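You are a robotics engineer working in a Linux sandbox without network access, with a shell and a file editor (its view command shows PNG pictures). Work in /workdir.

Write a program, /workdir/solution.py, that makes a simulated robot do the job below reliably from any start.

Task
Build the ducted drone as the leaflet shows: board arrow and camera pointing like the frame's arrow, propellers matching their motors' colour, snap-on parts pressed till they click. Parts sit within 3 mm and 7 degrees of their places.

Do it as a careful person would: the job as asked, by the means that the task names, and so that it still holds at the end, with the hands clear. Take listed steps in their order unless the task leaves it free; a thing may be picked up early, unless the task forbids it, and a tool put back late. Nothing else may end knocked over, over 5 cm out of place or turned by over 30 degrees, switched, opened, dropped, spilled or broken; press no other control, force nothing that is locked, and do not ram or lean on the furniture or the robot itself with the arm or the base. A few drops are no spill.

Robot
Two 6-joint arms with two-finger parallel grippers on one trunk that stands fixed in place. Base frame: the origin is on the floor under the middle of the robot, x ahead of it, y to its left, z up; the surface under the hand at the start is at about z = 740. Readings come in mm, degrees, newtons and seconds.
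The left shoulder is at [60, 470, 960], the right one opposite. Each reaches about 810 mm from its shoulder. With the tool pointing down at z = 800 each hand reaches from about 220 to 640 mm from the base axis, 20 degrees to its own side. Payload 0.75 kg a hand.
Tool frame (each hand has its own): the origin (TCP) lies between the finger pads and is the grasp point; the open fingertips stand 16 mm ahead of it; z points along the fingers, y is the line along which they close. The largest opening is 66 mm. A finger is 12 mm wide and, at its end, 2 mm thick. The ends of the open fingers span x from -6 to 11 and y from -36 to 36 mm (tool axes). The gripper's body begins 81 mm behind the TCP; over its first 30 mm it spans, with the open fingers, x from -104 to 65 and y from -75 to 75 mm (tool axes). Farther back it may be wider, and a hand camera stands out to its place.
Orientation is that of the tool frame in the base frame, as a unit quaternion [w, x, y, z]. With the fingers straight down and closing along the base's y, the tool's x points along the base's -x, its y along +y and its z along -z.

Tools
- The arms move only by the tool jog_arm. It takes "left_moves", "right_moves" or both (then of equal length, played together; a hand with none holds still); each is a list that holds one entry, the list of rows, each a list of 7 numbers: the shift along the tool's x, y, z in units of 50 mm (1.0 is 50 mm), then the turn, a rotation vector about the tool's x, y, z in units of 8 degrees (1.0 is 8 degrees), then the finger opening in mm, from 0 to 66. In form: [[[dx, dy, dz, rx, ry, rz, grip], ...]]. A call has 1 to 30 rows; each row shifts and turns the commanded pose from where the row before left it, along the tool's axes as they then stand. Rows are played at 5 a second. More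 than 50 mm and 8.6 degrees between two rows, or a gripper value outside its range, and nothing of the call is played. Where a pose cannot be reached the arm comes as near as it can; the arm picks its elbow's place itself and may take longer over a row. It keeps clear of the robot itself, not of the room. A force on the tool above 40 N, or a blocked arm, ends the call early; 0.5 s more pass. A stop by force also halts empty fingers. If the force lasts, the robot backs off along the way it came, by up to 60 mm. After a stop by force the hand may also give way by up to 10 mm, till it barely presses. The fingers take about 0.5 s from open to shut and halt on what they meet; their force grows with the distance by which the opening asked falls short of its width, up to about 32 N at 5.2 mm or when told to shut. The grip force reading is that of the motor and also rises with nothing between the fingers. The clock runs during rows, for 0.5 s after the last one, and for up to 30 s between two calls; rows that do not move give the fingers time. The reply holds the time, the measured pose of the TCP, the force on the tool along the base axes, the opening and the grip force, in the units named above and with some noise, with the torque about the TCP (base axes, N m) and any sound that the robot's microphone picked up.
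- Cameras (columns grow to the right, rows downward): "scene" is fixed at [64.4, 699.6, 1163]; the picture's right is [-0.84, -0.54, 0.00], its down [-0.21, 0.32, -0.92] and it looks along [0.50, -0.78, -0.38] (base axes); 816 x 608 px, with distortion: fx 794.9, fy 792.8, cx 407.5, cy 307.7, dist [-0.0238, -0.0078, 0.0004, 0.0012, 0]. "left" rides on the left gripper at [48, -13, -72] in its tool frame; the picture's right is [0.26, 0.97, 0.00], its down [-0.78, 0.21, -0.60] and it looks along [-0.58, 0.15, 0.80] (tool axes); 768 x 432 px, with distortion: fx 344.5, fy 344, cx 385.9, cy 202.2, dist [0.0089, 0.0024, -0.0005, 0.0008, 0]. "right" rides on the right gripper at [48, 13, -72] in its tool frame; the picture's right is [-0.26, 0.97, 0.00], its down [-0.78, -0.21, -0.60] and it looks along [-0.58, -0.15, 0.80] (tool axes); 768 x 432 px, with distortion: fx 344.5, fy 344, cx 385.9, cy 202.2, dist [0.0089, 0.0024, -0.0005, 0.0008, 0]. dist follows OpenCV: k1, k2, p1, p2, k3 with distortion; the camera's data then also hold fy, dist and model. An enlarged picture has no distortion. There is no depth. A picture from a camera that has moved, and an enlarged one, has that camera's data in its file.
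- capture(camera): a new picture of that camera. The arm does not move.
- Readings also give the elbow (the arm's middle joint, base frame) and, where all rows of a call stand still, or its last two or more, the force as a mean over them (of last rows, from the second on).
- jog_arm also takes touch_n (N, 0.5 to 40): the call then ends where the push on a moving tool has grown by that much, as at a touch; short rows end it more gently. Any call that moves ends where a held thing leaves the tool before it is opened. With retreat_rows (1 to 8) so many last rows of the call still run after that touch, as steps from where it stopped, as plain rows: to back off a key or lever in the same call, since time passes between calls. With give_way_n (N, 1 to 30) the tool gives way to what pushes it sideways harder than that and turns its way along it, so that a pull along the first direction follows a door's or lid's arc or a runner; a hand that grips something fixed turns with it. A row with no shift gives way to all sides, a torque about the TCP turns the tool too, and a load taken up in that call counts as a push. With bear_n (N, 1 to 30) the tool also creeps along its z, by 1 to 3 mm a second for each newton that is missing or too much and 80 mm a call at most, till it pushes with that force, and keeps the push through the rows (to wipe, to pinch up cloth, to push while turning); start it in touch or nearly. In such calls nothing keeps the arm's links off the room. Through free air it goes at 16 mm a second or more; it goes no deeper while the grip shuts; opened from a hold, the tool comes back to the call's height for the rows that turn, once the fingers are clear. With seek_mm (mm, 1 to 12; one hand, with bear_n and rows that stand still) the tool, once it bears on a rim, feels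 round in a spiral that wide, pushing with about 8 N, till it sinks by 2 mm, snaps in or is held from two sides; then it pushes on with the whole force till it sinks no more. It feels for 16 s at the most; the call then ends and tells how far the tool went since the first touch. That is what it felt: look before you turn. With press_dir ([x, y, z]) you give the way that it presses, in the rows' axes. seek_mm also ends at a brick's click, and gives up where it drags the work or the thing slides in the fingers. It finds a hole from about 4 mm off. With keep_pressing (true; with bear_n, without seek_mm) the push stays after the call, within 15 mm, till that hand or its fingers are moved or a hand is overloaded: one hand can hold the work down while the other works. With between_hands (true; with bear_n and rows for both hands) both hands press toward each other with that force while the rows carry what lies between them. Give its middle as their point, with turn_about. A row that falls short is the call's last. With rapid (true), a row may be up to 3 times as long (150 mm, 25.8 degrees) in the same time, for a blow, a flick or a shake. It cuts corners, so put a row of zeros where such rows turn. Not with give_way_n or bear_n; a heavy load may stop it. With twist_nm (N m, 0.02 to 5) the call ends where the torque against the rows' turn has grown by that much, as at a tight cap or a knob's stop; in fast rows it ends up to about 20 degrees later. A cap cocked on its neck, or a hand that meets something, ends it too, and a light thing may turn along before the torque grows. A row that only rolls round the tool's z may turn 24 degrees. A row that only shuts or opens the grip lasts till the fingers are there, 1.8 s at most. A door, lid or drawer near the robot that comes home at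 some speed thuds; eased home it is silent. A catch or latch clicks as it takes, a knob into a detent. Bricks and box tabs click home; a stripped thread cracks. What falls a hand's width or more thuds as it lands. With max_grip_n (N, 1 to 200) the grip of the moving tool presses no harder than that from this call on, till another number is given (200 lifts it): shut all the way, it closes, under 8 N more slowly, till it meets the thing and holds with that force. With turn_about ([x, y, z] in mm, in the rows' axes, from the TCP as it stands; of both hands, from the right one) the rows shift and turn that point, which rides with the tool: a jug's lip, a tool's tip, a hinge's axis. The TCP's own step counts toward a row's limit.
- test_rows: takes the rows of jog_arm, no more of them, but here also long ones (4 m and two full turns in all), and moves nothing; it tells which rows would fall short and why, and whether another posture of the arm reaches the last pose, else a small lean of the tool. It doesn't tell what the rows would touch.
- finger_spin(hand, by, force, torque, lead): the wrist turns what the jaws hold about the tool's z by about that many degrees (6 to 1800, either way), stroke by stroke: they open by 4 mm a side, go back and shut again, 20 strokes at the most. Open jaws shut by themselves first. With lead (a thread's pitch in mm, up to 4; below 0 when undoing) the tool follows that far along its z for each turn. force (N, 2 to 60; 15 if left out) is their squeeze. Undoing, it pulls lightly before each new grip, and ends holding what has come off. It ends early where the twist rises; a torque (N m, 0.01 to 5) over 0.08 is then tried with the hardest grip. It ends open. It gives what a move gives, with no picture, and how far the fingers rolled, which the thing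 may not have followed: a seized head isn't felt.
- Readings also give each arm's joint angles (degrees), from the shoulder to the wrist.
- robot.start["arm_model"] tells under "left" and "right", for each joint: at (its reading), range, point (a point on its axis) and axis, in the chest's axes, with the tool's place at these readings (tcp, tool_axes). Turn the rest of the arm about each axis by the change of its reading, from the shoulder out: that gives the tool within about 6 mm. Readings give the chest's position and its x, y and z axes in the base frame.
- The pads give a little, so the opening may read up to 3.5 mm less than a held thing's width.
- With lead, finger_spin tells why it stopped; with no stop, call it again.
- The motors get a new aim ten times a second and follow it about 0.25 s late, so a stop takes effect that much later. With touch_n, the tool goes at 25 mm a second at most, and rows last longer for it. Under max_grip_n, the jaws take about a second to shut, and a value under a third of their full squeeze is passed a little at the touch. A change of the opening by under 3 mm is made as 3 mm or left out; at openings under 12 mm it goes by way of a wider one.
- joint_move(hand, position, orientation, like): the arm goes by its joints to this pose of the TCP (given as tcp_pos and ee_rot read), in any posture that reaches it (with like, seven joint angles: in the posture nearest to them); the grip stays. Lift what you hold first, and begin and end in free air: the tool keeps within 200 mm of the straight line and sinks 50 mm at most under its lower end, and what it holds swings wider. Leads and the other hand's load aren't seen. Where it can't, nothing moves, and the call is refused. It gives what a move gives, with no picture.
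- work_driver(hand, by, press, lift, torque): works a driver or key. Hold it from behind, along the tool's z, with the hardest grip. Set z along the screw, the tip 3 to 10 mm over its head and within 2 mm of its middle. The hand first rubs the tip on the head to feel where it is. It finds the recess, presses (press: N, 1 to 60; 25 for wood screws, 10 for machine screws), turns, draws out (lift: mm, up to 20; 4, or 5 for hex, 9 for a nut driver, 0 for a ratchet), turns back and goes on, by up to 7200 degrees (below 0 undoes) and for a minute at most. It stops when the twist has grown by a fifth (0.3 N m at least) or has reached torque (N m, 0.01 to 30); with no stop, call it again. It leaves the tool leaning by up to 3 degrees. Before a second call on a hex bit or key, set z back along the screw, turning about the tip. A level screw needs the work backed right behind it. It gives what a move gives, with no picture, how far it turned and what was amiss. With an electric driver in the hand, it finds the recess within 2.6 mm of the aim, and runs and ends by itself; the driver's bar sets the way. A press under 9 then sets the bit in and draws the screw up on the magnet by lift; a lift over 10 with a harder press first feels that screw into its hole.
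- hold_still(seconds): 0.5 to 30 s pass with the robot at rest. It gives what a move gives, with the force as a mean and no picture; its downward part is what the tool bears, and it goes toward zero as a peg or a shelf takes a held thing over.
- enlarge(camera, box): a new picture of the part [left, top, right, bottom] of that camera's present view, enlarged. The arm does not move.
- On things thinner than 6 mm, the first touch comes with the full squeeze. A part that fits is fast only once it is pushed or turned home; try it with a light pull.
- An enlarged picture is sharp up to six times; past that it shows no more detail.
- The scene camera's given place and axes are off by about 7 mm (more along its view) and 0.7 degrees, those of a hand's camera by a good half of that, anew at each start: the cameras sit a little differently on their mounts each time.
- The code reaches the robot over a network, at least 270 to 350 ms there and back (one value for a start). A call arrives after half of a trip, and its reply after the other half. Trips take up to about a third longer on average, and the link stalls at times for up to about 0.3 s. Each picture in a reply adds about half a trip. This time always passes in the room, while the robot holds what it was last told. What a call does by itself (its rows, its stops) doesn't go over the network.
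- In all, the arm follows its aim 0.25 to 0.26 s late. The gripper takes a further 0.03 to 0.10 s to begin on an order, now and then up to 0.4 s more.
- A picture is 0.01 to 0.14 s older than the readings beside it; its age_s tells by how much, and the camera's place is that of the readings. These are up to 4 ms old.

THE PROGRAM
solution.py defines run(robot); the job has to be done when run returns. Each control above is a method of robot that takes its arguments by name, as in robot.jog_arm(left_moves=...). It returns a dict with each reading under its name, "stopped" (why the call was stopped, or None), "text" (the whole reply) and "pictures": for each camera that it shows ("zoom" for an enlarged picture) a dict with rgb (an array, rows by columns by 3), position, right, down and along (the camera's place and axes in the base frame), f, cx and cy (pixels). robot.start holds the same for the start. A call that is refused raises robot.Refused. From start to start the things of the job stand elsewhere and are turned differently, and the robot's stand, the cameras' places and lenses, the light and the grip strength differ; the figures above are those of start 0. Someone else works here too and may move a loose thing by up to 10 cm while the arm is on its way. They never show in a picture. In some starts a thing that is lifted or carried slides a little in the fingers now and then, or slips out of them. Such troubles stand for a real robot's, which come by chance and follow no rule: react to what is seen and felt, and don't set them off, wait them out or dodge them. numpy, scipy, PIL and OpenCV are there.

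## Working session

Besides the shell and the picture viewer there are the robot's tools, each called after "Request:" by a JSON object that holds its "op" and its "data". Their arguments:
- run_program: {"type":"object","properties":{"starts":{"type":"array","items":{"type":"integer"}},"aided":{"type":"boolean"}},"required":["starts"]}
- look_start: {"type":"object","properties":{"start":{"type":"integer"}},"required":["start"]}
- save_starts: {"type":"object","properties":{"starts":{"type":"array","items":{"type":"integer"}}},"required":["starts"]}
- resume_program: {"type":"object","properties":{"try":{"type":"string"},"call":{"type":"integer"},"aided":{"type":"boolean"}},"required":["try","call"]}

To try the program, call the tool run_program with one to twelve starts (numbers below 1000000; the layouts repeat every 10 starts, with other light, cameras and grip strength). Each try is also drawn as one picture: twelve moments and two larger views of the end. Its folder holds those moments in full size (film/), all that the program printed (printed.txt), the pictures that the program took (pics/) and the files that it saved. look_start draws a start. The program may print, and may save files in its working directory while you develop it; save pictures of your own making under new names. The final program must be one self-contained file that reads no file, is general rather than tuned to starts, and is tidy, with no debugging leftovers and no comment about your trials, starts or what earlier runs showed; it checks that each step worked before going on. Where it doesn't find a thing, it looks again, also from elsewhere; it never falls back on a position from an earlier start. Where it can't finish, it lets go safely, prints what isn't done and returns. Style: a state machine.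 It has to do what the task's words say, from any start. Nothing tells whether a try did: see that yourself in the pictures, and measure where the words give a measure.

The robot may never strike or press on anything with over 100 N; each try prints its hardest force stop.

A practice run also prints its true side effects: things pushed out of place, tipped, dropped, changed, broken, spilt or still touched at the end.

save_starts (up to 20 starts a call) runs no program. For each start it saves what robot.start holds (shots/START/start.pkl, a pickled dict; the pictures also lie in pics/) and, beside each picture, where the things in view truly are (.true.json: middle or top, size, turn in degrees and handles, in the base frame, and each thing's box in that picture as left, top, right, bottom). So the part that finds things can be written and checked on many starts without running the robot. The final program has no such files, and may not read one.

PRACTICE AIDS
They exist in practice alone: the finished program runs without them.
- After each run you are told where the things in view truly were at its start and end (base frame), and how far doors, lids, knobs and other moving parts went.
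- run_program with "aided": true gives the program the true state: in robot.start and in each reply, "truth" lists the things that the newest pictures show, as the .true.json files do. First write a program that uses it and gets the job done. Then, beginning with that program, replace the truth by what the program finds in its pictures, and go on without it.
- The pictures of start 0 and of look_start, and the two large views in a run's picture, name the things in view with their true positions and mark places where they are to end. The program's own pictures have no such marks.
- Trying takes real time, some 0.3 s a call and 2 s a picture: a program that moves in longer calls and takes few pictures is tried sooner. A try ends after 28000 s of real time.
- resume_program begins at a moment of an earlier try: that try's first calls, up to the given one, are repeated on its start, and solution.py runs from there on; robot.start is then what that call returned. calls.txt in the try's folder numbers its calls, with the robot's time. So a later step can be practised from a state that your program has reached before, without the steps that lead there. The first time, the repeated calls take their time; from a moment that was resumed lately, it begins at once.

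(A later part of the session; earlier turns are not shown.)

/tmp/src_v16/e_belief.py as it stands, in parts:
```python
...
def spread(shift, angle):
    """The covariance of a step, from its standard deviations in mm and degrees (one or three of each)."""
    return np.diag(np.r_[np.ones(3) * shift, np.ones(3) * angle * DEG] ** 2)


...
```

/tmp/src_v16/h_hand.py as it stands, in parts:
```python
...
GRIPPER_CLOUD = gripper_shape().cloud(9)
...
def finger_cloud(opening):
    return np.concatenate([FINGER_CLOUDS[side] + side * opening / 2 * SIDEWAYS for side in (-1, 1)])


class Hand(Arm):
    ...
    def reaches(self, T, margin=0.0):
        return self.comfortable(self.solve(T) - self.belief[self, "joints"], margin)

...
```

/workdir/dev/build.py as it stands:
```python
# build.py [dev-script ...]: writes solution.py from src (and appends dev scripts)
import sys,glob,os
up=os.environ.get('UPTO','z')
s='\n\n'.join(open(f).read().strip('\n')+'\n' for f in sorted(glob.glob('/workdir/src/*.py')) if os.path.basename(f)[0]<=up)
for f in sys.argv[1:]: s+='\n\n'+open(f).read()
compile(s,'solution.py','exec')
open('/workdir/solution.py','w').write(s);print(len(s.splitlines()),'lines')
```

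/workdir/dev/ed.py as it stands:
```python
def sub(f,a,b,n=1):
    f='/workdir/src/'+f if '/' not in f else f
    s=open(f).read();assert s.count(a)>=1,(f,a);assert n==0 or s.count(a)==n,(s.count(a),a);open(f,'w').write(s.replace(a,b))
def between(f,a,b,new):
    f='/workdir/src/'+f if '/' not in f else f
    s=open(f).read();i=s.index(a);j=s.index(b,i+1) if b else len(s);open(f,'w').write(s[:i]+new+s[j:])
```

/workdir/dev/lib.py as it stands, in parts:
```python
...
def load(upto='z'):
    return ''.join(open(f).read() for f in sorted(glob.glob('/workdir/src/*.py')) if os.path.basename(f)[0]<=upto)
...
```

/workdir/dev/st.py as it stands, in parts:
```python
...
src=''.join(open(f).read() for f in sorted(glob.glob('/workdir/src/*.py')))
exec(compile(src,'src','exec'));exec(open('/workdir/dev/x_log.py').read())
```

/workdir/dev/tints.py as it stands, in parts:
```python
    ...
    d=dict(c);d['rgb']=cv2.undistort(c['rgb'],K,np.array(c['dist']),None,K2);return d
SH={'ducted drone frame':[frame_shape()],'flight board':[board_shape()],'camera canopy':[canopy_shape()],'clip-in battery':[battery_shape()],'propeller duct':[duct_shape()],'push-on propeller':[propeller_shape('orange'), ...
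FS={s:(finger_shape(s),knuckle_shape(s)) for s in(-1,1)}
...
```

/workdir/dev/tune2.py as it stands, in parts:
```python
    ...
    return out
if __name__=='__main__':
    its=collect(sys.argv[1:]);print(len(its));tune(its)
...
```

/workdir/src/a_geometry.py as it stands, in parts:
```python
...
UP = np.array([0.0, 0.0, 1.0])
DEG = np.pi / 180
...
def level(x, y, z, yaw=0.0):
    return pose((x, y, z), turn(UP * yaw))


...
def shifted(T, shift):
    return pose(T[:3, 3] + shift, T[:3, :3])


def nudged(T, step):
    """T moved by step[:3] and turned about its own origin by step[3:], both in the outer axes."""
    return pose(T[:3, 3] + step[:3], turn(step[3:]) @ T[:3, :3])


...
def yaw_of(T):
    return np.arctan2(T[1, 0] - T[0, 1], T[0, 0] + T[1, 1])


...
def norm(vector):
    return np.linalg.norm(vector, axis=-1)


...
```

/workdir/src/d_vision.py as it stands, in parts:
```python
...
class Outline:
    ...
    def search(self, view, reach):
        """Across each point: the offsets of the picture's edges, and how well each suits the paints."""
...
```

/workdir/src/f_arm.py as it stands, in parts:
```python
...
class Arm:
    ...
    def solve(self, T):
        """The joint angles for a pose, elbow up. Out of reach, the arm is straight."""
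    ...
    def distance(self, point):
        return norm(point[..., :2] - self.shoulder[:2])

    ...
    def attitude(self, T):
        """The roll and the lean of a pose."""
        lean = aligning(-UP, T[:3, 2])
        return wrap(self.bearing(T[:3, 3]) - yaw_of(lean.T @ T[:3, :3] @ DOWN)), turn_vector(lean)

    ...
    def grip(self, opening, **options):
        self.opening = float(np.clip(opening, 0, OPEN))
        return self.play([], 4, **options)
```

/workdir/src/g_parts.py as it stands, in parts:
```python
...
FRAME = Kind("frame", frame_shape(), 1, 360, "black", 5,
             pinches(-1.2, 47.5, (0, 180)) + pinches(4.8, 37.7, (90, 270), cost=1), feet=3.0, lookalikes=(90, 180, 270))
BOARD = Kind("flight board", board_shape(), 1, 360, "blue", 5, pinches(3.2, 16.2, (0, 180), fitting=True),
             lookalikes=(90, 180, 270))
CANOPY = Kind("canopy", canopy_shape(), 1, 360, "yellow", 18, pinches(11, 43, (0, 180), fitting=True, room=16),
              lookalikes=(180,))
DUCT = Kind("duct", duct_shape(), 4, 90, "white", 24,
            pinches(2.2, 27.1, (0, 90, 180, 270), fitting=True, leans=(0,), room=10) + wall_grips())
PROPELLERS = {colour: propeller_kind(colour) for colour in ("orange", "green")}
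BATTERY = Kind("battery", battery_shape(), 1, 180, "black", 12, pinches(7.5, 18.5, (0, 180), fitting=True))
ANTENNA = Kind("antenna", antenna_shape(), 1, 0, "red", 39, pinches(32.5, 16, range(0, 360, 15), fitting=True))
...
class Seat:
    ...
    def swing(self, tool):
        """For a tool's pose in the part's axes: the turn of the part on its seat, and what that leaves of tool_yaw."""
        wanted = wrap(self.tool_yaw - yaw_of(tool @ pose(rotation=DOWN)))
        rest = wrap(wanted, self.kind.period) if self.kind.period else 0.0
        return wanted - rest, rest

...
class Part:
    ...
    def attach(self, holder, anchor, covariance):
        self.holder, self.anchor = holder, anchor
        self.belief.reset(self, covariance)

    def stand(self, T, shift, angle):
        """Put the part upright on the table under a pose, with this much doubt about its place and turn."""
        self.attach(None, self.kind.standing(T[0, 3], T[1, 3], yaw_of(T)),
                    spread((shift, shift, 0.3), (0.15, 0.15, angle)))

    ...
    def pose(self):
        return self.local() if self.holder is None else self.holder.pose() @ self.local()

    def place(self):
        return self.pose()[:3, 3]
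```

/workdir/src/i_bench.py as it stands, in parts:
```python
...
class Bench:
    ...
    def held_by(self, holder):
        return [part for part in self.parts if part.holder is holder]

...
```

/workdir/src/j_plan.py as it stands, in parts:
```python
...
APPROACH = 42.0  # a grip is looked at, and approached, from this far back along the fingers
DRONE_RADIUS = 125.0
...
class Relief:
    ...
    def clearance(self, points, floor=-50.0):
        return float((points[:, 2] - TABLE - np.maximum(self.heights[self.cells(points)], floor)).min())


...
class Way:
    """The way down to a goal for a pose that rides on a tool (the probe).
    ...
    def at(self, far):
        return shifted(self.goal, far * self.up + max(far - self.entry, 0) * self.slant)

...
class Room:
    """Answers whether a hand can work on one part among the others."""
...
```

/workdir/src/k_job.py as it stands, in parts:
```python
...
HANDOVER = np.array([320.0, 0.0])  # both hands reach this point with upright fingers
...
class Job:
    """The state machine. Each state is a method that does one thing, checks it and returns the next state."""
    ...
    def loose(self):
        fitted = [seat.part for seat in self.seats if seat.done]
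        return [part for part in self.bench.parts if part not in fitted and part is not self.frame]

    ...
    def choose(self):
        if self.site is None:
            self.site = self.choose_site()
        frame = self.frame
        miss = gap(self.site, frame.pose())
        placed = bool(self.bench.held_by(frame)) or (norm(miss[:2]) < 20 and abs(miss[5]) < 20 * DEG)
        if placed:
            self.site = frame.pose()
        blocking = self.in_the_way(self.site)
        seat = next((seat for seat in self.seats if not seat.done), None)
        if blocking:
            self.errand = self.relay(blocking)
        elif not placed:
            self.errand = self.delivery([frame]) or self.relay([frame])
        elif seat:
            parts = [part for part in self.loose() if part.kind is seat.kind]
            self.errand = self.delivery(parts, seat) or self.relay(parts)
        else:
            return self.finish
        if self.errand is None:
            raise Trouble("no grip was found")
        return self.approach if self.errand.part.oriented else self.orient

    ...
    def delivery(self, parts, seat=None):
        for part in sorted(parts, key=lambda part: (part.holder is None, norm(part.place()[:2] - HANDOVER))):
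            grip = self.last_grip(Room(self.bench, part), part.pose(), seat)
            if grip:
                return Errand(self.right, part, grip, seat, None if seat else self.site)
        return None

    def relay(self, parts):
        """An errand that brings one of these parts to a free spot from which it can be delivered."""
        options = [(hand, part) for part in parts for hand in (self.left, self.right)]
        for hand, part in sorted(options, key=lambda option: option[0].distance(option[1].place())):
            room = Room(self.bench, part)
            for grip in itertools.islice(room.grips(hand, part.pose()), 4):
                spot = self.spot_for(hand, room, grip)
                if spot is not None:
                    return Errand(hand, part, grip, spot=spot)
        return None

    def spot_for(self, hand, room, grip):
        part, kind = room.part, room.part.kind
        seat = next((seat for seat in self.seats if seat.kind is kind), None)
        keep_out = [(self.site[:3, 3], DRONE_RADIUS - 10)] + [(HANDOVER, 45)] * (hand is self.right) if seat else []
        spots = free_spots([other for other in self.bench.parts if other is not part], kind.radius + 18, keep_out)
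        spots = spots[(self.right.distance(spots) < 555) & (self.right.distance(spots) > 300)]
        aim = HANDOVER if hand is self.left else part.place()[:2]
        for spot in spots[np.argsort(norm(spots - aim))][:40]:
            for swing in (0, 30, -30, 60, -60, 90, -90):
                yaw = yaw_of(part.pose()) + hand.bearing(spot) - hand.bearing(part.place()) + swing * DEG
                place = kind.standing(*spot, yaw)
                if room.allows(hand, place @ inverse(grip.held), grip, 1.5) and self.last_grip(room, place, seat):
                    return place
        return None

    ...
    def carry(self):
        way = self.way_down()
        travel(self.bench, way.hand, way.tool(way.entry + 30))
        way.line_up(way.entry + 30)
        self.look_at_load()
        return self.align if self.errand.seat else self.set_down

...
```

```bash
cd /workdir && cat > dev/plansim.py <<'E'
# planner dry run on the true layouts, optionally with parts pushed about
import sys,time;sys.path.insert(0,'/workdir/dev')
from lib import *
class Rb:
    Refused=Trouble
    def __init__(s,n): s.start=pickle.load(open(f'/workdir/shots/{n}/start.pkl','rb'))
NM={'ducted drone frame':FRAME,'flight board':BOARD,'propeller duct':DUCT,'camera canopy':CANOPY,'clip-in battery':BATTERY,'video antenna':ANTENNA}
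def layout(n):
    T={}
    for ss in (n,n+10):
        for c in ('scene','left','right'):
            for t in json.load(open(f'/workdir/shots/{ss}/pics/000_{c}.true.json'))['things']: T[(t['name'],round(t['centre'][0]/15),round(t['centre'][1]/15))]=t
    out=[]
    for t in T.values():
        if not any(t['name']==u['name'] and norm(np.subtract(t['centre'],u['centre']))<20 for u in out): out.append(t)
    return out
def setup(n,rng):
    J=Job(Rb(n));B=J.bench;cols=list(rng.permutation(['green','green','orange','orange']))
    for t in layout(n):
        k=NM.get(t['name']) or (PROPELLERS[cols.pop()] if 'push-on' in t['name'] else None)
        if not k: continue
        p=next(p for p in B.lost if p.kind is k);B.lost.remove(p);B.parts.append(p);p.stand(level(*t['centre'][:2],0,(t['yaw']-90)*DEG),1,1);p.oriented=True
    assert not B.lost,[p.kind.name for p in B.lost]
    return J
def push(J,p,rng):
    for _ in range(50):
        a=rng.uniform(0,7);x=p.place()[:2]+rng.uniform(30,100)*np.array([np.cos(a),np.sin(a)])
        if x[0]>260 and abs(x[1])<520 and min(h.distance(x) for h in (J.left,J.right))<715 and all(norm(o.place()[:2]-x)>o.kind.radius+p.kind.radius+3 for o in J.bench.parts if o is not p):
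            p.stand(level(*x,0,yaw_of(p.pose())+rng.uniform(-.5,.5)),1,1);return
def play(n,seed,chance):
    rng=np.random.default_rng(seed);J=setup(n,rng);log=[];slow=0
    for i in range(70):
        t=time.process_time()
        try: st=J.choose()
        except Trouble as e:
            s=next(s for s in J.seats if not s.done)
            return f"FAIL {e} placed={bool(J.bench.held_by(J.frame))} next={s.kind.name} "+str([(p.kind.name[:6],*p.place()[:2].round().tolist(),round(min(h.distance(p.place()) for h in (J.left,J.right))),round(yaw_of(p.pose())/DEG)) for p in J.bench.parts if p.kind is s.kind or p is J.frame and not J.bench.held_by(p)])+' '+' '.join(log[-4:])
        slow=max(slow,time.process_time()-t)
        if st.__name__ in('finish','inspect'): return f'ok {len(log)} slow {slow:.1f} '+' '.join(log)
        e=J.errand
        if rng.random()<chance: push(J,e.part,rng);log.append('*');continue
        log.append(e.hand.side[0]+e.part.kind.name[:2]+('!' if e.seat else f"{norm(e.hand.attitude(e.part.pose()@e.grip.tool)[1])/DEG:.0f}"))
        if e.seat: e.part.attach(J.frame,e.seat.place@level(0,0,0,e.seat.swing(e.grip.tool)[0]),spread(.1,.1));e.seat.done=True;e.seat.part=e.part
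        else: e.part.stand(nudged(e.spot,np.r_[rng.normal(0,1.5,2),0,0,0,rng.normal(0,.03)]),1,1)
    return 'FAIL loop '+' '.join(log[-8:])
if __name__=='__main__':
    chance=float(sys.argv[1]);a,b=int(sys.argv[2]),int(sys.argv[3])
    for seed in range(a,b):
        r=play(seed%10,seed,chance)
        if chance==0 or 'FAIL' in r: print(seed,r,flush=True)
E
time python3 dev/plansim.py 0 0 10
```

```text
0 ok 22 slow 0.1 rdu0 rfr8 rfl! rca15 rca! rdu! rdu! ldu0 rdu! ldu0 rdu! lgr0 rgr! lor0 ror! lor0 ror! lgr15 rgr! rba! lan33 ran!
1 ok 22 slow 0.1 rdu0 rfr22 rfr0 rfl! rca! rdu! rdu! ldu0 rdu! ldu0 rdu! lgr0 rgr! lor0 ror! lor0 ror! lgr28 rgr! rba! lan33 ran!
2 FAIL no grip was found placed=True next=canopy [('canopy', 631.0, -398.0, 575, 166)] rdu0 rfr8 rfl!
3 ok 21 slow 0.1 rdu0 rfr28 rfl! rca! rdu! rdu! ldu0 rdu! ldu15 rdu! lgr0 rgr! lor0 ror! lor15 ror! lgr0 rgr! rba! lan33 ran!
4 ok 22 slow 0.1 rdu0 rfr8 rfl! rca! rdu! ldu0 rdu! rdu0 rdu! ldu28 rdu! lgr0 rgr! lor0 ror! lor0 ror! lgr22 rgr! rba! lan0 ran!
5 ok 21 slow 0.1 rdu0 rfr8 rfl! rca! rdu! rdu! ldu0 rdu! ldu0 rdu! lgr0 rgr! lor0 ror! lor0 ror! lgr28 rgr! rba! lan15 ran!
6 ok 22 slow 0.1 rdu0 rfr0 rfl! rca! rdu! ldu0 rdu! ldu0 rdu! rdu8 rdu! lgr0 rgr! lor0 ror! lor15 ror! lgr0 rgr! rba! lan28 ran!
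7 ok 24 slow 0.1 rdu0 rfr22 rfr0 rfl! rca8 rca! rdu! ldu0 rdu! rdu0 rdu! ldu22 rdu! lgr0 rgr! lor0 ror! lor8 ror! lgr0 rgr! rba! lan22 ran!
8 ok 22 slow 0.1 rfr8 rdu0 rfl! rca15 rca! rdu! rdu! ldu0 rdu! ldu22 rdu! lgr0 rgr! lor0 ror! lor0 ror! lgr28 rgr! rba! lan15 ran!
9 ok 22 slow 0.1 rdu0 rfr15 rfl! rca22 rca! rdu! rdu! ldu0 rdu! ldu8 rdu! lgr0 rgr! lor0 ror! lor0 ror! lgr8 rgr! rba! lan22 ran!
real	0m6.411s
user	0m6.415s
sys	0m0.090s
```

```bash
cd /workdir && cat > /tmp/t.py <<'E'
import sys;sys.path.insert(0,'/workdir/dev')
from plansim import *
J=setup(2,np.random.default_rng(2));h=J.right;p=next(p for p in J.bench.parts if p.kind is CANOPY);room=Room(J.bench,p)
print([(q.kind.name,q.place()[:2]) for q in J.bench.parts if norm(q.place()-p.place())<160])
for g in p.kind.grips:
    tool=p.pose()@g.tool;way=Way(h,tool,np.eye(4),-tool[:3,2])
    r=[h.reaches(T,1) for T in (tool,way.at(APPROACH),shifted(tool,60*UP))]
    bulk=np.concatenate([carry(way.at(far),GRIPPER_CLOUD) for far in (0,APPROACH)]);f=finger_cloud(g.opening)
    if all(r): print(f"{g.cost:.1f} {(h.solve(tool)/DEG).round()} x{bulk[:,0].min():.0f} b{room.others.clearance(bulk,room.floor):.0f}",[round(room.others.clearance(carry(way.at(far),f))) for far in (0,20,40)])
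E
python3 /tmp/t.py
```

```text
[('duct', array([ 634., -310.])), ('canopy', array([ 631., -398.])), ('battery', array([ 530., -399.]))]
6.4 [ 13.  43.  93. -62.  19. -97.] x431 b7 [-7, 11, 34]
4.8 [  12.   43.   90.  -41.   22. -119.] x439 b20 [-5, 11, 35]
3.5 [  12.   44.   86.  -26.   27. -133.] x448 b33 [-4, 13, 34]
2.2 [  11.   46.   80.  -16.   35. -144.] x461 b47 [-1, 17, 36]
1.0 [   9.   49.   72.   -8.   46. -151.] x477 b52 [0, 18, 36]
0.3 [   8.   53.   63.   -4.   57. -156.] x491 b57 [1, 19, 38]
0.0 [   7.   59.   50.    0.   71. -159.] x510 b60 [2, 20, 40]
0.0 [ 7. 61. 46.  0. 73. 21.] x547 b60 [3, 21, 38]
0.3 [ 8. 54. 60. -4. 59. 24.] x534 b53 [1, 20, 38]
1.0 [ 9. 50. 70. -8. 47. 28.] x525 b43 [0, 19, 37]
2.2 [ 10.  47.  78. -15.  36.  35.] x512 b33 [-2, 15, 36]
3.5 [ 11.  45.  84. -25.  28.  45.] x502 b23 [-3, 14, 33]
4.8 [ 12.  44.  88. -38.  23.  59.] x494 b15 [-4, 13, 35]
6.4 [ 13.  43.  92. -59.  19.  79.] x487 b6 [-5, 13, 34]
```

```bash
cd /workdir && python3 - <<'E'
import sys;sys.path.insert(0,'/workdir/dev')
from ed import *
between('k_job.py','        if blocking:\n','        if self.errand is None','''        if blocking:
            parts, errand = blocking, None
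        elif not placed:
            parts, errand = [frame], self.delivery([frame])
        elif seat:
            parts = [part for part in self.loose() if part.kind is seat.kind]
            errand = self.delivery(parts, seat)
        else:
            return self.finish
        self.errand = errand or self.relay(parts) or self.clearing(parts)
''')
sub('k_job.py','def relay(self, parts):','def relay(self, parts, keep_out=()):')
sub('k_job.py','self.spot_for(hand, room, grip)','self.spot_for(hand, room, grip, list(keep_out))')
sub('k_job.py','''    def spot_for(self, hand, room, grip):''','''    def clearing(self, parts):
        """An errand that takes a neighbour away from one of these parts."""
        def gaps(other):
            return [norm((other.place() - part.place())[:2]) - other.kind.radius - part.kind.radius
                    for part in parts if part is not other] or [np.inf]

        keep_out = [(part.place(), part.kind.radius + 35) for part in parts]
        for other in sorted(self.loose(), key=lambda other: min(gaps(other))):
            errand = self.relay([other], keep_out) if min(gaps(other)) < 45 else None
            if errand:
                return errand
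        return None

    def spot_for(self, hand, room, grip, keep_out):''')
sub('k_job.py','''        keep_out = [(self.site[:3, 3], DRONE_RADIUS - 10)] + [(HANDOVER, 45)] * (hand is self.right) if seat else []
''','''        if seat:
            keep_out += [(self.site[:3, 3], DRONE_RADIUS - 10)] + [(HANDOVER, 45)] * (hand is self.right)
''')
E
python3 dev/plansim.py 0 2 3; (time python3 dev/plansim.py 0.15 0 60) 2>&1 | cut -c1-260 & python3 dev/plansim.py 0.15 60 120 | cut -c1-260; wait
```

```text
2 ok 21 slow 0.1 rdu0 rfr8 rfl! rdu0 rca! rdu! rdu! rdu! ldu22 rdu! lgr0 rgr! lor0 ror! lor8 ror! lgr33 rgr! rba! lan8 ran!
31 FAIL no grip was found placed=False next=flight board [('frame', 655.0, -102.0, 700, -176), ('flight', 467.0, -438.0, 408, -155)] rdu0 * rdu0
39 FAIL no grip was found placed=True next=canopy [('canopy', 767.0, -394.0, 711, 179)] rfr15 rdu0 rfl! *

real	0m45.370s
user	0m45.018s
sys	0m0.194s
96 FAIL no grip was found placed=False next=flight board [('frame', 608.0, -71.0, 678, 169), ('flight', 324.0, -291.0, 319, -169)] rdu0 *
97 FAIL no grip was found placed=False next=flight board [('frame', 638.0, -89.0, 693, -154), ('flight', 496.0, -429.0, 438, 166)] * ldu22 * rdu0
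```

```bash
cd /workdir && python3 dev/build.py dev/x_log.py
```

```text
1799 lines
```

Request:
{"op": "run_program", "data": {"starts": [10,11,12,13,14,15,16,17]}}

```text
start 10: the program ran to its end; ended at 620 s after 439 calls; force stops 0; side effects: none; picture: runs/017_start10/film.png
truly, at the start (base frame, mm): ducted drone frame middle [528.0, -92.0, 756.0], turned -90.0 degrees; flight board middle [426.0, -342.0, 746.0], turned -57.0 degrees; propeller duct middle [377.0, 72.0, 753.0], turned -97.0 degrees; propeller duct middle [385.0, -189.0, 753.0], turned -73.0 degrees; propeller duct middle [618.0, -285.0, 753.0], turned -90.0 degrees; propeller duct middle [545.0, 60.0, 753.0], turned -61.0 degrees; push-on propeller middle [428.0, 254.0, 748.0], turned -90.0 degrees; push-on propeller middle [579.0, 239.0, 748.0], turned -93.0 degrees; push-on propeller middle [636.0, 209.0, 748.0], turned -112.0 degrees; push-on propeller middle [521.0, 200.0, 748.0], turned -127.0 degrees; camera canopy middle [683.0, -406.0, 754.0], turned -90.0 degrees; clip-in battery middle [515.0, -414.0, 749.0], turned -4.0 degrees; video antenna middle [708.0, 199.0, 762.0], turned -86.0 degrees; thumb nut middle [450.0, 337.0, 746.0], turned -90.0 degrees; spacer middle [450.0, 387.0, 752.0], turned -90.0 degrees; thumb nut middle [508.0, 337.0, 746.0], turned -90.0 degrees
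truly, at the end (base frame, mm): ducted drone frame middle [416.0, -172.0, 756.0], turned -51.0 degrees; propeller duct middle [377.0, 72.0, 753.0], turned -97.0 degrees; propeller duct middle [410.0, -251.0, 760.0], turned -51.0 degrees; propeller duct middle [338.0, -161.0, 761.0], turned -51.0 degrees; propeller duct middle [545.0, 60.0, 753.0], turned -61.0 degrees; push-on propeller middle [428.0, 254.0, 748.0], turned -90.0 degrees; push-on propeller middle [579.0, 239.0, 748.0], turned -93.0 degrees; push-on propeller middle [636.0, 209.0, 748.0], turned -112.0 degrees; push-on propeller middle [521.0, 200.0, 748.0], turned -127.0 degrees; camera canopy middle [416.0, -173.0, 762.0], turned -51.0 degrees; clip-in battery middle [515.0, -414.0, 749.0], turned -4.0 degrees; video antenna middle [708.0, 199.0, 762.0], turned -86.0 degrees; spacer middle [450.0, 387.0, 752.0], turned -90.0 degrees; thumb nut middle [450.0, 337.0, 746.0], turned -90.0 degrees; spacer middle [508.0, 387.0, 752.0], turned -90.0 degrees; top plate middle [480.0, 475.0, 748.0], turned -95.0 degrees
Trouble: the arm was stopped: stopped in row 10 (right hand): the held thing left the tool; the commanded pose is now the measured one
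Trouble: the arm was stopped: stopped in row 2 (right hand): the held thing left the tool; the commanded pose is now the measured one
Trouble: not found: duct

start 11: the program ran to its end; ended at 963 s after 673 calls; force stops 0; side effects: none; picture: runs/017_start11/film.png
truly, at the start (base frame, mm): ducted drone frame middle [569.0, -67.0, 756.0], turned -87.0 degrees; flight board middle [467.0, -438.0, 746.0], turned -65.0 degrees; propeller duct middle [441.0, 78.0, 753.0], turned -105.0 degrees; propeller duct middle [453.0, -256.0, 753.0], turned -80.0 degrees; propeller duct middle [599.0, -266.0, 753.0], turned -89.0 degrees; propeller duct middle [566.0, 97.0, 753.0], turned -68.0 degrees; push-on propeller middle [455.0, 263.0, 748.0], turned -86.0 degrees; push-on propeller middle [580.0, 255.0, 748.0], turned -115.0 degrees; push-on propeller middle [660.0, 179.0, 748.0], turned -108.0 degrees; push-on propeller middle [421.0, 207.0, 748.0], turned -87.0 degrees; camera canopy middle [583.0, -395.0, 754.0], turned -110.0 degrees; clip-in battery middle [502.0, -362.0, 749.0], turned 16.0 degrees; video antenna middle [722.0, 244.0, 762.0], turned -120.0 degrees; thumb nut middle [450.0, 337.0, 746.0], turned -90.0 degrees; spacer middle [450.0, 387.0, 752.0], turned -90.0 degrees; thumb nut middle [508.0, 337.0, 746.0], turned -90.0 degrees
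truly, at the end (base frame, mm): ducted drone frame middle [409.0, -176.0, 756.0], turned -50.0 degrees; propeller duct middle [379.0, -64.0, 765.0], turned -128.0 degrees; propeller duct middle [406.0, -255.0, 760.0], turned -50.0 degrees; propeller duct middle [330.0, -167.0, 760.0], turned -50.0 degrees; propeller duct middle [566.0, 97.0, 753.0], turned -68.0 degrees; push-on propeller middle [455.0, 263.0, 748.0], turned -86.0 degrees; push-on propeller middle [580.0, 255.0, 748.0], turned -115.0 degrees; push-on propeller middle [660.0, 179.0, 748.0], turned -108.0 degrees; push-on propeller middle [421.0, 207.0, 748.0], turned -87.0 degrees; camera canopy middle [409.0, -176.0, 762.0], turned -50.0 degrees; clip-in battery middle [502.0, -362.0, 749.0], turned 16.0 degrees; video antenna middle [722.0, 244.0, 762.0], turned -120.0 degrees; spacer middle [450.0, 387.0, 752.0], turned -90.0 degrees; thumb nut middle [450.0, 337.0, 746.0], turned -90.0 degrees; spacer middle [508.0, 387.0, 752.0], turned -90.0 degrees; top plate middle [480.0, 475.0, 748.0], turned -95.0 degrees
Trouble: the arm was stopped: stopped in row 6 (right hand): the held thing left the tool; the commanded pose is now the measured one
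Trouble: the arm was stopped: stopped in row 7 (right hand): the held thing left the tool; the commanded pose is now the measured one
Trouble: not found: duct

start 12: the program ran to its end; ended at 1954 s after 1334 calls; force stops 0; side effects: none; picture: runs/017_start12/film.png
truly, at the start (base frame, mm): ducted drone frame middle [555.0, -118.0, 756.0], turned -95.0 degrees; flight board middle [468.0, -388.0, 746.0], turned -72.0 degrees; propeller duct middle [367.0, 0.0, 753.0], turned -73.0 degrees; propeller duct middle [372.0, -217.0, 753.0], turned -120.0 degrees; propeller duct middle [634.0, -310.0, 753.0], turned -91.0 degrees; propeller duct middle [654.0, 93.0, 753.0], turned -80.0 degrees; push-on propeller middle [460.0, 124.0, 748.0], turned -79.0 degrees; push-on propeller middle [676.0, 214.0, 748.0], turned -81.0 degrees; push-on propeller middle [601.0, 208.0, 748.0], turned -79.0 degrees; push-on propeller middle [462.0, 218.0, 748.0], turned -67.0 degrees; camera canopy middle [631.0, -398.0, 754.0], turned -104.0 degrees; clip-in battery middle [530.0, -399.0, 749.0], turned -4.0 degrees; video antenna middle [570.0, 135.0, 762.0], turned -122.0 degrees; thumb nut middle [450.0, 337.0, 746.0], turned -90.0 degrees; thumb nut middle [508.0, 337.0, 746.0], turned -90.0 degrees; spacer middle [450.0, 387.0, 752.0], turned -90.0 degrees
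truly, at the end (base frame, mm): ducted drone frame middle [425.0, -183.0, 756.0], turned -50.0 degrees; propeller duct middle [421.0, -262.0, 760.0], turned -50.0 degrees; propeller duct middle [346.0, -173.0, 760.0], turned -141.0 degrees; propeller duct middle [504.0, -193.0, 760.0], turned -50.0 degrees; propeller duct middle [429.0, -104.0, 760.0], turned -141.0 degrees; push-on propeller middle [346.0, -173.0, 772.0], turned 129.0 degrees; push-on propeller middle [429.0, -104.0, 772.0], turned 130.0 degrees; push-on propeller middle [504.0, -193.0, 772.0], turned 129.0 degrees; push-on propeller middle [421.0, -262.0, 772.0], turned 130.0 degrees; camera canopy middle [424.0, -184.0, 762.0], turned -50.0 degrees; clip-in battery middle [425.0, -183.0, 780.0], turned -50.0 degrees; video antenna middle [463.0, -152.0, 770.0], turned 159.0 degrees; spacer middle [450.0, 387.0, 752.0], turned -90.0 degrees; thumb nut middle [450.0, 337.0, 746.0], turned -90.0 degrees; top plate middle [480.0, 475.0, 748.0], turned -95.0 degrees; spacer middle [508.0, 387.0, 752.0], turned -90.0 degrees
Trouble: the fingers did not get down round the orange propeller

start 13: the program ran to its end; ended at 1954 s after 1333 calls; force stops 0; side effects: none; picture: runs/017_start13/film.png
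truly, at the start (base frame, mm): ducted drone frame middle [566.0, -56.0, 756.0], turned -108.0 degrees; flight board middle [449.0, -356.0, 746.0], turned -84.0 degrees; propeller duct middle [393.0, 67.0, 753.0], turned -92.0 degrees; propeller duct middle [394.0, -173.0, 753.0], turned -57.0 degrees; propeller duct middle [592.0, -249.0, 753.0], turned -116.0 degrees; propeller duct middle [630.0, 99.0, 753.0], turned -86.0 degrees; push-on propeller middle [452.0, 166.0, 748.0], turned -107.0 degrees; push-on propeller middle [579.0, 246.0, 748.0], turned -106.0 degrees; push-on propeller middle [644.0, 218.0, 748.0], turned -102.0 degrees; push-on propeller middle [530.0, 141.0, 748.0], turned -76.0 degrees; camera canopy middle [614.0, -356.0, 754.0], turned -102.0 degrees; clip-in battery middle [527.0, -423.0, 749.0], turned -10.0 degrees; video antenna middle [712.0, 208.0, 762.0], turned -76.0 degrees; thumb nut middle [450.0, 337.0, 746.0], turned -90.0 degrees; thumb nut middle [508.0, 337.0, 746.0], turned -90.0 degrees; spacer middle [450.0, 387.0, 752.0], turned -90.0 degrees
truly, at the end (base frame, mm): ducted drone frame middle [406.0, -174.0, 756.0], turned -49.0 degrees; propeller duct middle [485.0, -181.0, 760.0], turned -139.0 degrees; propeller duct middle [404.0, -253.0, 760.0], turned -49.0 degrees; propeller duct middle [327.0, -166.0, 760.0], turned -138.0 degrees; propeller duct middle [408.0, -94.0, 760.0], turned 131.0 degrees; push-on propeller middle [327.0, -166.0, 772.0], turned 131.0 degrees; push-on propeller middle [404.0, -253.0, 772.0], turned 132.0 degrees; push-on propeller middle [485.0, -181.0, 772.0], turned 131.0 degrees; push-on propeller middle [408.0, -94.0, 772.0], turned 132.0 degrees; camera canopy middle [405.0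, -174.0, 762.0], turned -49.0 degrees; clip-in battery middle [406.0, -174.0, 780.0], turned -49.0 degrees; video antenna middle [443.0, -141.0, 770.0], turned -168.0 degrees; spacer middle [450.0, 387.0, 752.0], turned -90.0 degrees; thumb nut middle [450.0, 337.0, 746.0], turned -90.0 degrees; top plate middle [480.0, 475.0, 748.0], turned -95.0 degrees; spacer middle [508.0, 387.0, 752.0], turned -90.0 degrees

start 14: the program ran to its end; ended at 754 s after 515 calls; force stops 0; side effects: none; picture: runs/017_start14/film.png
truly, at the start (base frame, mm): ducted drone frame middle [531.0, -91.0, 756.0], turned -72.0 degrees; flight board middle [461.0, -423.0, 746.0], turned -55.0 degrees; propeller duct middle [477.0, 100.0, 753.0], turned -82.0 degrees; propeller duct middle [462.0, -289.0, 753.0], turned -76.0 degrees; propeller duct middle [652.0, -268.0, 753.0], turned -99.0 degrees; propeller duct middle [649.0, 67.0, 753.0], turned -80.0 degrees; push-on propeller middle [353.0, 142.0, 748.0], turned -113.0 degrees; push-on propeller middle [456.0, 228.0, 748.0], turned -74.0 degrees; push-on propeller middle [649.0, 202.0, 748.0], turned -79.0 degrees; push-on propeller middle [553.0, 250.0, 748.0], turned -71.0 degrees; camera canopy middle [632.0, -401.0, 754.0], turned -84.0 degrees; clip-in battery middle [520.0, -418.0, 749.0], turned 7.0 degrees; video antenna middle [553.0, 145.0, 762.0], turned -69.0 degrees; thumb nut middle [450.0, 337.0, 746.0], turned -90.0 degrees; spacer middle [450.0, 387.0, 752.0], turned -90.0 degrees; thumb nut middle [508.0, 337.0, 746.0], turned -90.0 degrees
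truly, at the end (base frame, mm): ducted drone frame middle [366.0, -187.0, 756.0], turned -44.0 degrees; propeller duct middle [321.0, 0.0, 753.0], turned -101.0 degrees; propeller duct middle [370.0, -266.0, 760.0], turned -44.0 degrees; propeller duct middle [286.0, -186.0, 760.0], turned -44.0 degrees; propeller duct middle [649.0, 67.0, 753.0], turned -80.0 degrees; push-on propeller middle [353.0, 142.0, 748.0], turned -113.0 degrees; push-on propeller middle [456.0, 228.0, 748.0], turned -74.0 degrees; push-on propeller middle [649.0, 202.0, 748.0], turned -79.0 degrees; push-on propeller middle [553.0, 250.0, 748.0], turned -71.0 degrees; camera canopy middle [365.0, -187.0, 762.0], turned -44.0 degrees; clip-in battery middle [520.0, -418.0, 749.0], turned 7.0 degrees; video antenna middle [553.0, 145.0, 762.0], turned -69.0 degrees; spacer middle [450.0, 387.0, 752.0], turned -90.0 degrees; thumb nut middle [450.0, 337.0, 746.0], turned -90.0 degrees; top plate middle [480.0, 475.0, 748.0], turned -95.0 degrees; spacer middle [508.0, 387.0, 752.0], turned -90.0 degrees
Trouble: no grip was found
Trouble: no grip was found
Trouble: no grip was found

start 15: the program ran to its end; ended at 179 s after 133 calls; force stops 0; side effects: none; picture: runs/017_start15/film.png
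truly, at the start (base frame, mm): ducted drone frame middle [561.0, -122.0, 756.0], turned -91.0 degrees; flight board middle [324.0, -356.0, 746.0], turned -79.0 degrees; propeller duct middle [398.0, 54.0, 753.0], turned -67.0 degrees; propeller duct middle [402.0, -255.0, 753.0], turned -68.0 degrees; propeller duct middle [578.0, -258.0, 753.0], turned -92.0 degrees; propeller duct middle [520.0, 81.0, 753.0], turned -76.0 degrees; push-on propeller middle [322.0, 196.0, 748.0], turned -50.0 degrees; push-on propeller middle [607.0, 242.0, 748.0], turned -98.0 degrees; push-on propeller middle [612.0, 90.0, 748.0], turned -101.0 degrees; push-on propeller middle [479.0, 225.0, 748.0], turned -109.0 degrees; camera canopy middle [610.0, -416.0, 754.0], turned -89.0 degrees; clip-in battery middle [547.0, -366.0, 749.0], turned 6.0 degrees; video antenna middle [662.0, 257.0, 762.0], turned -63.0 degrees; thumb nut middle [450.0, 337.0, 746.0], turned -90.0 degrees; thumb nut middle [508.0, 337.0, 746.0], turned -90.0 degrees; spacer middle [450.0, 387.0, 752.0], turned -90.0 degrees
truly, at the end (base frame, mm): ducted drone frame middle [561.0, -122.0, 756.0], turned -91.0 degrees; flight board middle [324.0, -356.0, 746.0], turned -79.0 degrees; propeller duct middle [398.0, 54.0, 753.0], turned -67.0 degrees; propeller duct middle [402.0, -255.0, 753.0], turned -68.0 degrees; propeller duct middle [578.0, -258.0, 753.0], turned -92.0 degrees; propeller duct middle [520.0, 81.0, 753.0], turned -76.0 degrees; push-on propeller middle [322.0, 196.0, 748.0], turned -50.0 degrees; push-on propeller middle [607.0, 242.0, 748.0], turned -98.0 degrees; push-on propeller middle [612.0, 90.0, 748.0], turned -101.0 degrees; push-on propeller middle [479.0, 225.0, 748.0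], turned -109.0 degrees; camera canopy middle [610.0, -416.0, 754.0], turned -89.0 degrees; clip-in battery middle [547.0, -366.0, 749.0], turned 6.0 degrees; video antenna middle [662.0, 257.0, 762.0], turned -63.0 degrees; spacer middle [450.0, 387.0, 752.0], turned -90.0 degrees; thumb nut middle [450.0, 337.0, 746.0], turned -90.0 degrees; top plate middle [480.0, 475.0, 748.0], turned -95.0 degrees
Trouble: not found: flight board
Trouble: not found: flight board
Trouble: not found: flight board

start 16: the program ran to its end; ended at 175 s after 130 calls; force stops 0; side effects: none; picture: runs/017_start16/film.png
truly, at the start (base frame, mm): ducted drone frame middle [524.0, -111.0, 756.0], turned -86.0 degrees; flight board middle [324.0, -291.0, 746.0], turned -79.0 degrees; propeller duct middle [439.0, 102.0, 753.0], turned -65.0 degrees; propeller duct middle [490.0, -264.0, 753.0], turned -66.0 degrees; propeller duct middle [676.0, -264.0, 753.0], turned -98.0 degrees; propeller duct middle [573.0, 108.0, 753.0], turned -103.0 degrees; push-on propeller middle [358.0, 222.0, 748.0], turned -91.0 degrees; push-on propeller middle [571.0, 213.0, 748.0], turned -90.0 degrees; push-on propeller middle [620.0, 216.0, 748.0], turned -89.0 degrees; push-on propeller middle [468.0, 240.0, 748.0], turned -101.0 degrees; camera canopy middle [607.0, -360.0, 754.0], turned -82.0 degrees; clip-in battery middle [504.0, -418.0, 749.0], turned -13.0 degrees; video antenna middle [678.0, 191.0, 762.0], turned -68.0 degrees; thumb nut middle [450.0, 337.0, 746.0], turned -90.0 degrees; thumb nut middle [508.0, 337.0, 746.0], turned -90.0 degrees; spacer middle [450.0, 387.0, 752.0], turned -90.0 degrees
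truly, at the end (base frame, mm): ducted drone frame middle [524.0, -111.0, 756.0], turned -86.0 degrees; propeller duct middle [439.0, 102.0, 753.0], turned -65.0 degrees; propeller duct middle [490.0, -264.0, 753.0], turned -66.0 degrees; propeller duct middle [676.0, -264.0, 753.0], turned -98.0 degrees; propeller duct middle [573.0, 108.0, 753.0], turned -103.0 degrees; push-on propeller middle [358.0, 222.0, 748.0], turned -91.0 degrees; push-on propeller middle [571.0, 213.0, 748.0], turned -90.0 degrees; push-on propeller middle [620.0, 216.0, 748.0], turned -89.0 degrees; push-on propeller middle [468.0, 240.0, 748.0], turned -101.0 degrees; camera canopy middle [607.0, -360.0, 754.0], turned -82.0 degrees; clip-in battery middle [504.0, -418.0, 749.0], turned -13.0 degrees; video antenna middle [678.0, 191.0, 762.0], turned -68.0 degrees; spacer middle [450.0, 387.0, 752.0], turned -90.0 degrees; thumb nut middle [450.0, 337.0, 746.0], turned -90.0 degrees; top plate middle [480.0, 475.0, 748.0], turned -95.0 degrees; spacer middle [508.0, 387.0, 752.0], turned -90.0 degrees
Trouble: not found: flight board, orange propeller
Trouble: not found: flight board, orange propeller
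Trouble: not found: flight board, orange propeller

start 17: the program ran to its end; ended at 2057 s after 1379 calls; force stops 0; side effects: none; picture: runs/017_start17/film.png
truly, at the start (base frame, mm): ducted drone frame middle [587.0, -107.0, 756.0], turned -75.0 degrees; flight board middle [496.0, -429.0, 746.0], turned -104.0 degrees; propeller duct middle [500.0, 65.0, 753.0], turned -112.0 degrees; propeller duct middle [418.0, -257.0, 753.0], turned -114.0 degrees; propeller duct middle [624.0, -265.0, 753.0], turned -96.0 degrees; propeller duct middle [637.0, 60.0, 753.0], turned -92.0 degrees; push-on propeller middle [423.0, 239.0, 748.0], turned -111.0 degrees; push-on propeller middle [553.0, 258.0, 748.0], turned -78.0 degrees; push-on propeller middle [623.0, 240.0, 748.0], turned -67.0 degrees; push-on propeller middle [501.0, 195.0, 748.0], turned -111.0 degrees; camera canopy middle [645.0, -353.0, 754.0], turned -84.0 degrees; clip-in battery middle [553.0, -395.0, 749.0], turned 25.0 degrees; video antenna middle [656.0, 176.0, 762.0], turned -118.0 degrees; thumb nut middle [450.0, 337.0, 746.0], turned -90.0 degrees; spacer middle [450.0, 387.0, 752.0], turned -90.0 degrees; thumb nut middle [508.0, 337.0, 746.0], turned -90.0 degrees
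truly, at the end (base frame, mm): ducted drone frame middle [410.0, -168.0, 756.0], turned -50.0 degrees; propeller duct middle [489.0, -177.0, 760.0], turned -140.0 degrees; propeller duct middle [406.0, -247.0, 760.0], turned -140.0 degrees; propeller duct middle [332.0, -159.0, 760.0], turned -50.0 degrees; propeller duct middle [414.0, -89.0, 760.0], turned -140.0 degrees; push-on propeller middle [332.0, -159.0, 772.0], turned 130.0 degrees; push-on propeller middle [414.0, -89.0, 772.0], turned 131.0 degrees; push-on propeller middle [489.0, -177.0, 772.0], turned 130.0 degrees; push-on propeller middle [406.0, -247.0, 772.0], turned 130.0 degrees; camera canopy middle [410.0, -168.0, 762.0], turned -50.0 degrees; clip-in battery middle [410.0, -168.0, 780.0], turned 130.0 degrees; video antenna middle [448.0, -136.0, 770.0], turned -170.0 degrees; spacer middle [450.0, 387.0, 752.0], turned -90.0 degrees; thumb nut middle [450.0, 337.0, 746.0], turned -90.0 degrees; top plate middle [480.0, 475.0, 748.0], turned -95.0 degrees; spacer middle [508.0, 387.0, 752.0], turned -90.0 degrees
```

```bash
cd /workdir; cat > dev/brief.py <<'E'
import sys,re
for run in sys.argv[1:]:
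    print('==',run)
    for l in open(f'/workdir/runs/{run}/log.txt'):
        l=l.rstrip()
        if l.startswith('APPROACH'): print(re.sub(r' t=\S+ cpu=\S+| cost \S+ q \[.*?\]','',l))
        elif re.search('votes|seated|rouble|Error|pop|thud|ot done',l): print(l[:150])
        elif l.startswith('  !') and 'snap' not in l: print(l[:130])
        elif l.startswith(('ALIGN','RECOVER')): print(l.split(' t=')[0])
        elif 'FAIL' in l and 'span=10' not in l: print(l[:70])
        elif 'ok' in l and ('span=16' in l or 'span=8' in l): print(re.sub(r' sd \[.*?\]','',l)[:170])
E
python3 dev/brief.py 017_start10 017_start11
```

```text
== 017_start10
APPROACH c43 right duct at [ 376.51 -189.73] roll 21 lean 0 -> [ 340. -360.]
  [27 c47 r duct table FAIL 0.11] n=1698 span=0.0 step [ 1.77 -0.06  0
  [28 c48 r duct table ok 0.70/0.53/0.52] n=1373 span=16 step [8.81 1.4  0.4 ] [ 0.12  0.06 -0.56] m=1
   votes frame [   0.   3899.83  471.98 3868.76]
APPROACH c89 right frame at [524.78 -87.5 ] roll 38 lean 8 -> [ 410. -175.]
  !c114 stopped in row 10 (right hand): the held thing left the tool; the commanded pose is now the measured one ['stopped in row 
Trouble: the arm was stopped: stopped in row 10 (right hand): the held thing left the tool; the commanded pose is now the measured one
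RECOVER c114
   votes flight board [ 0.   41.1  86.43 52.72]
APPROACH c123 right flight board at [ 425.1  -338.48] roll -15 lean 0 -> seat
ALIGN c150
   seated flight board False [-0.51  0.18  0.01 -0.17  0.07  0.  ]
  [46 c182 r canopy table FAIL 0.04] n=1152 span=0.0 step [-1.57 -0.83
  [47 c183 r canopy table ok 0.61/0.39/0.21] n=929 span=16 step [-2.85 -6.3  -0.74] [-0.32 -0.13 -1.03] m=2
   votes canopy [  0.   136.69]
APPROACH c184 right canopy at [ 682.33 -401.28] roll 5 lean 15 -> [ 560. -490.]
APPROACH c229 right canopy at [ 559.75 -489.62] roll 5 lean 0 -> seat
ALIGN c256
   seated canopy True [ 0.   -0.01  0.25  0.13  0.05 -0.01]
APPROACH c287 right duct at [ 338.11 -359.39] roll 22 lean 0 -> seat
ALIGN c314
   seated duct True [ -0.03   0.07   0.01   0.03   0.02 179.9 ]
APPROACH c349 right duct at [ 614.32 -276.13] roll 16 lean 0 -> seat
  [68 c352 r duct table FAIL 0.22] n=1731 span=0.0 step [ 0.63 -2.87  
  [69 c353 r duct table ok 0.78/0.78/0.61] n=1458 span=16 step [ 0.98 -4.56 -0.06] [-0.05 -0.1   8.25] m=1
ALIGN c378
  !c383 stopped in row 2 (right hand): the held thing left the tool; the commanded pose is now the measured one ['stopped in row 2
Trouble: the arm was stopped: stopped in row 2 (right hand): the held thing left the tool; the commanded pose is now the measured one
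RECOVER c383
Trouble: not found: duct
== 017_start11
APPROACH c54 right duct at [ 451.42 -256.42] roll 18 lean 0 -> [ 410. -360.]
   votes frame [   0.   3534.67  432.21 3527.17]
APPROACH c102 right frame at [569.58 -66.21] roll 35 lean 28 -> [ 490. -120.]
APPROACH c149 right frame at [ 489.99 -119.44] roll 34 lean 0 -> [ 410. -175.]
   votes flight board [ 0.   39.92 83.83 52.52]
APPROACH c212 right flight board at [ 468.34 -437.58] roll -20 lean 0 -> seat
ALIGN c239
   seated flight board False [-0.52  0.48 -0.24 -0.06  0.09  0.02]
   votes canopy [ 0.   30.25]
APPROACH c272 right canopy at [ 585.01 -393.97] roll 28 lean 0 -> seat
ALIGN c300
   seated canopy True [-0.28 -0.01 -0.23  0.11  0.21 -0.01]
APPROACH c331 right duct at [ 409.69 -359.88] roll 19 lean 0 -> seat
ALIGN c358
   seated duct True [ -0.13   0.07  -0.24   0.05   0.11 179.91]
APPROACH c393 right duct at [ 598.5  -263.92] roll 19 lean 0 -> seat
  !c419 stopped in row 6 (right hand): the held thing left the tool; the commanded pose is now the measured one ['stopped in row 6
Trouble: the arm was stopped: stopped in row 6 (right hand): the held thing left the tool; the commanded pose is now the measured one
RECOVER c419
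APPROACH c426 right duct at [ 530.67 -239.08] roll 17 lean 0 -> [ 560. -270.]
APPROACH c470 right duct at [ 559.62 -270.35] roll 16 lean 0 -> seat
ALIGN c499
   seated duct True [ -0.03  -0.04  -0.26   0.11   0.6  179.73]
APPROACH c536 left duct at [438.98  82.47] roll -32 lean 0 -> [320.   0.]
APPROACH c584 right duct at [320.21   0.03] roll -0 lean 0 -> seat
  [98 c588 r duct table FAIL 0.18] n=1636 span=0.0 step [-0.78 -0.01 -
  [99 c589 r duct table ok 0.63/0.47/0.46] n=1235 span=16 step [ 0.41 -4.29 -0.17] [ 0.    0.07 -0.78] m=0
  !c613 stopped in row 7 (right hand): the held thing left the tool; the commanded pose is now the measured one ['stopped in row 7
Trouble: the arm was stopped: stopped in row 7 (right hand): the held thing left the tool; the commanded pose is now the measured one
RECOVER c613
Trouble: not found: duct
```

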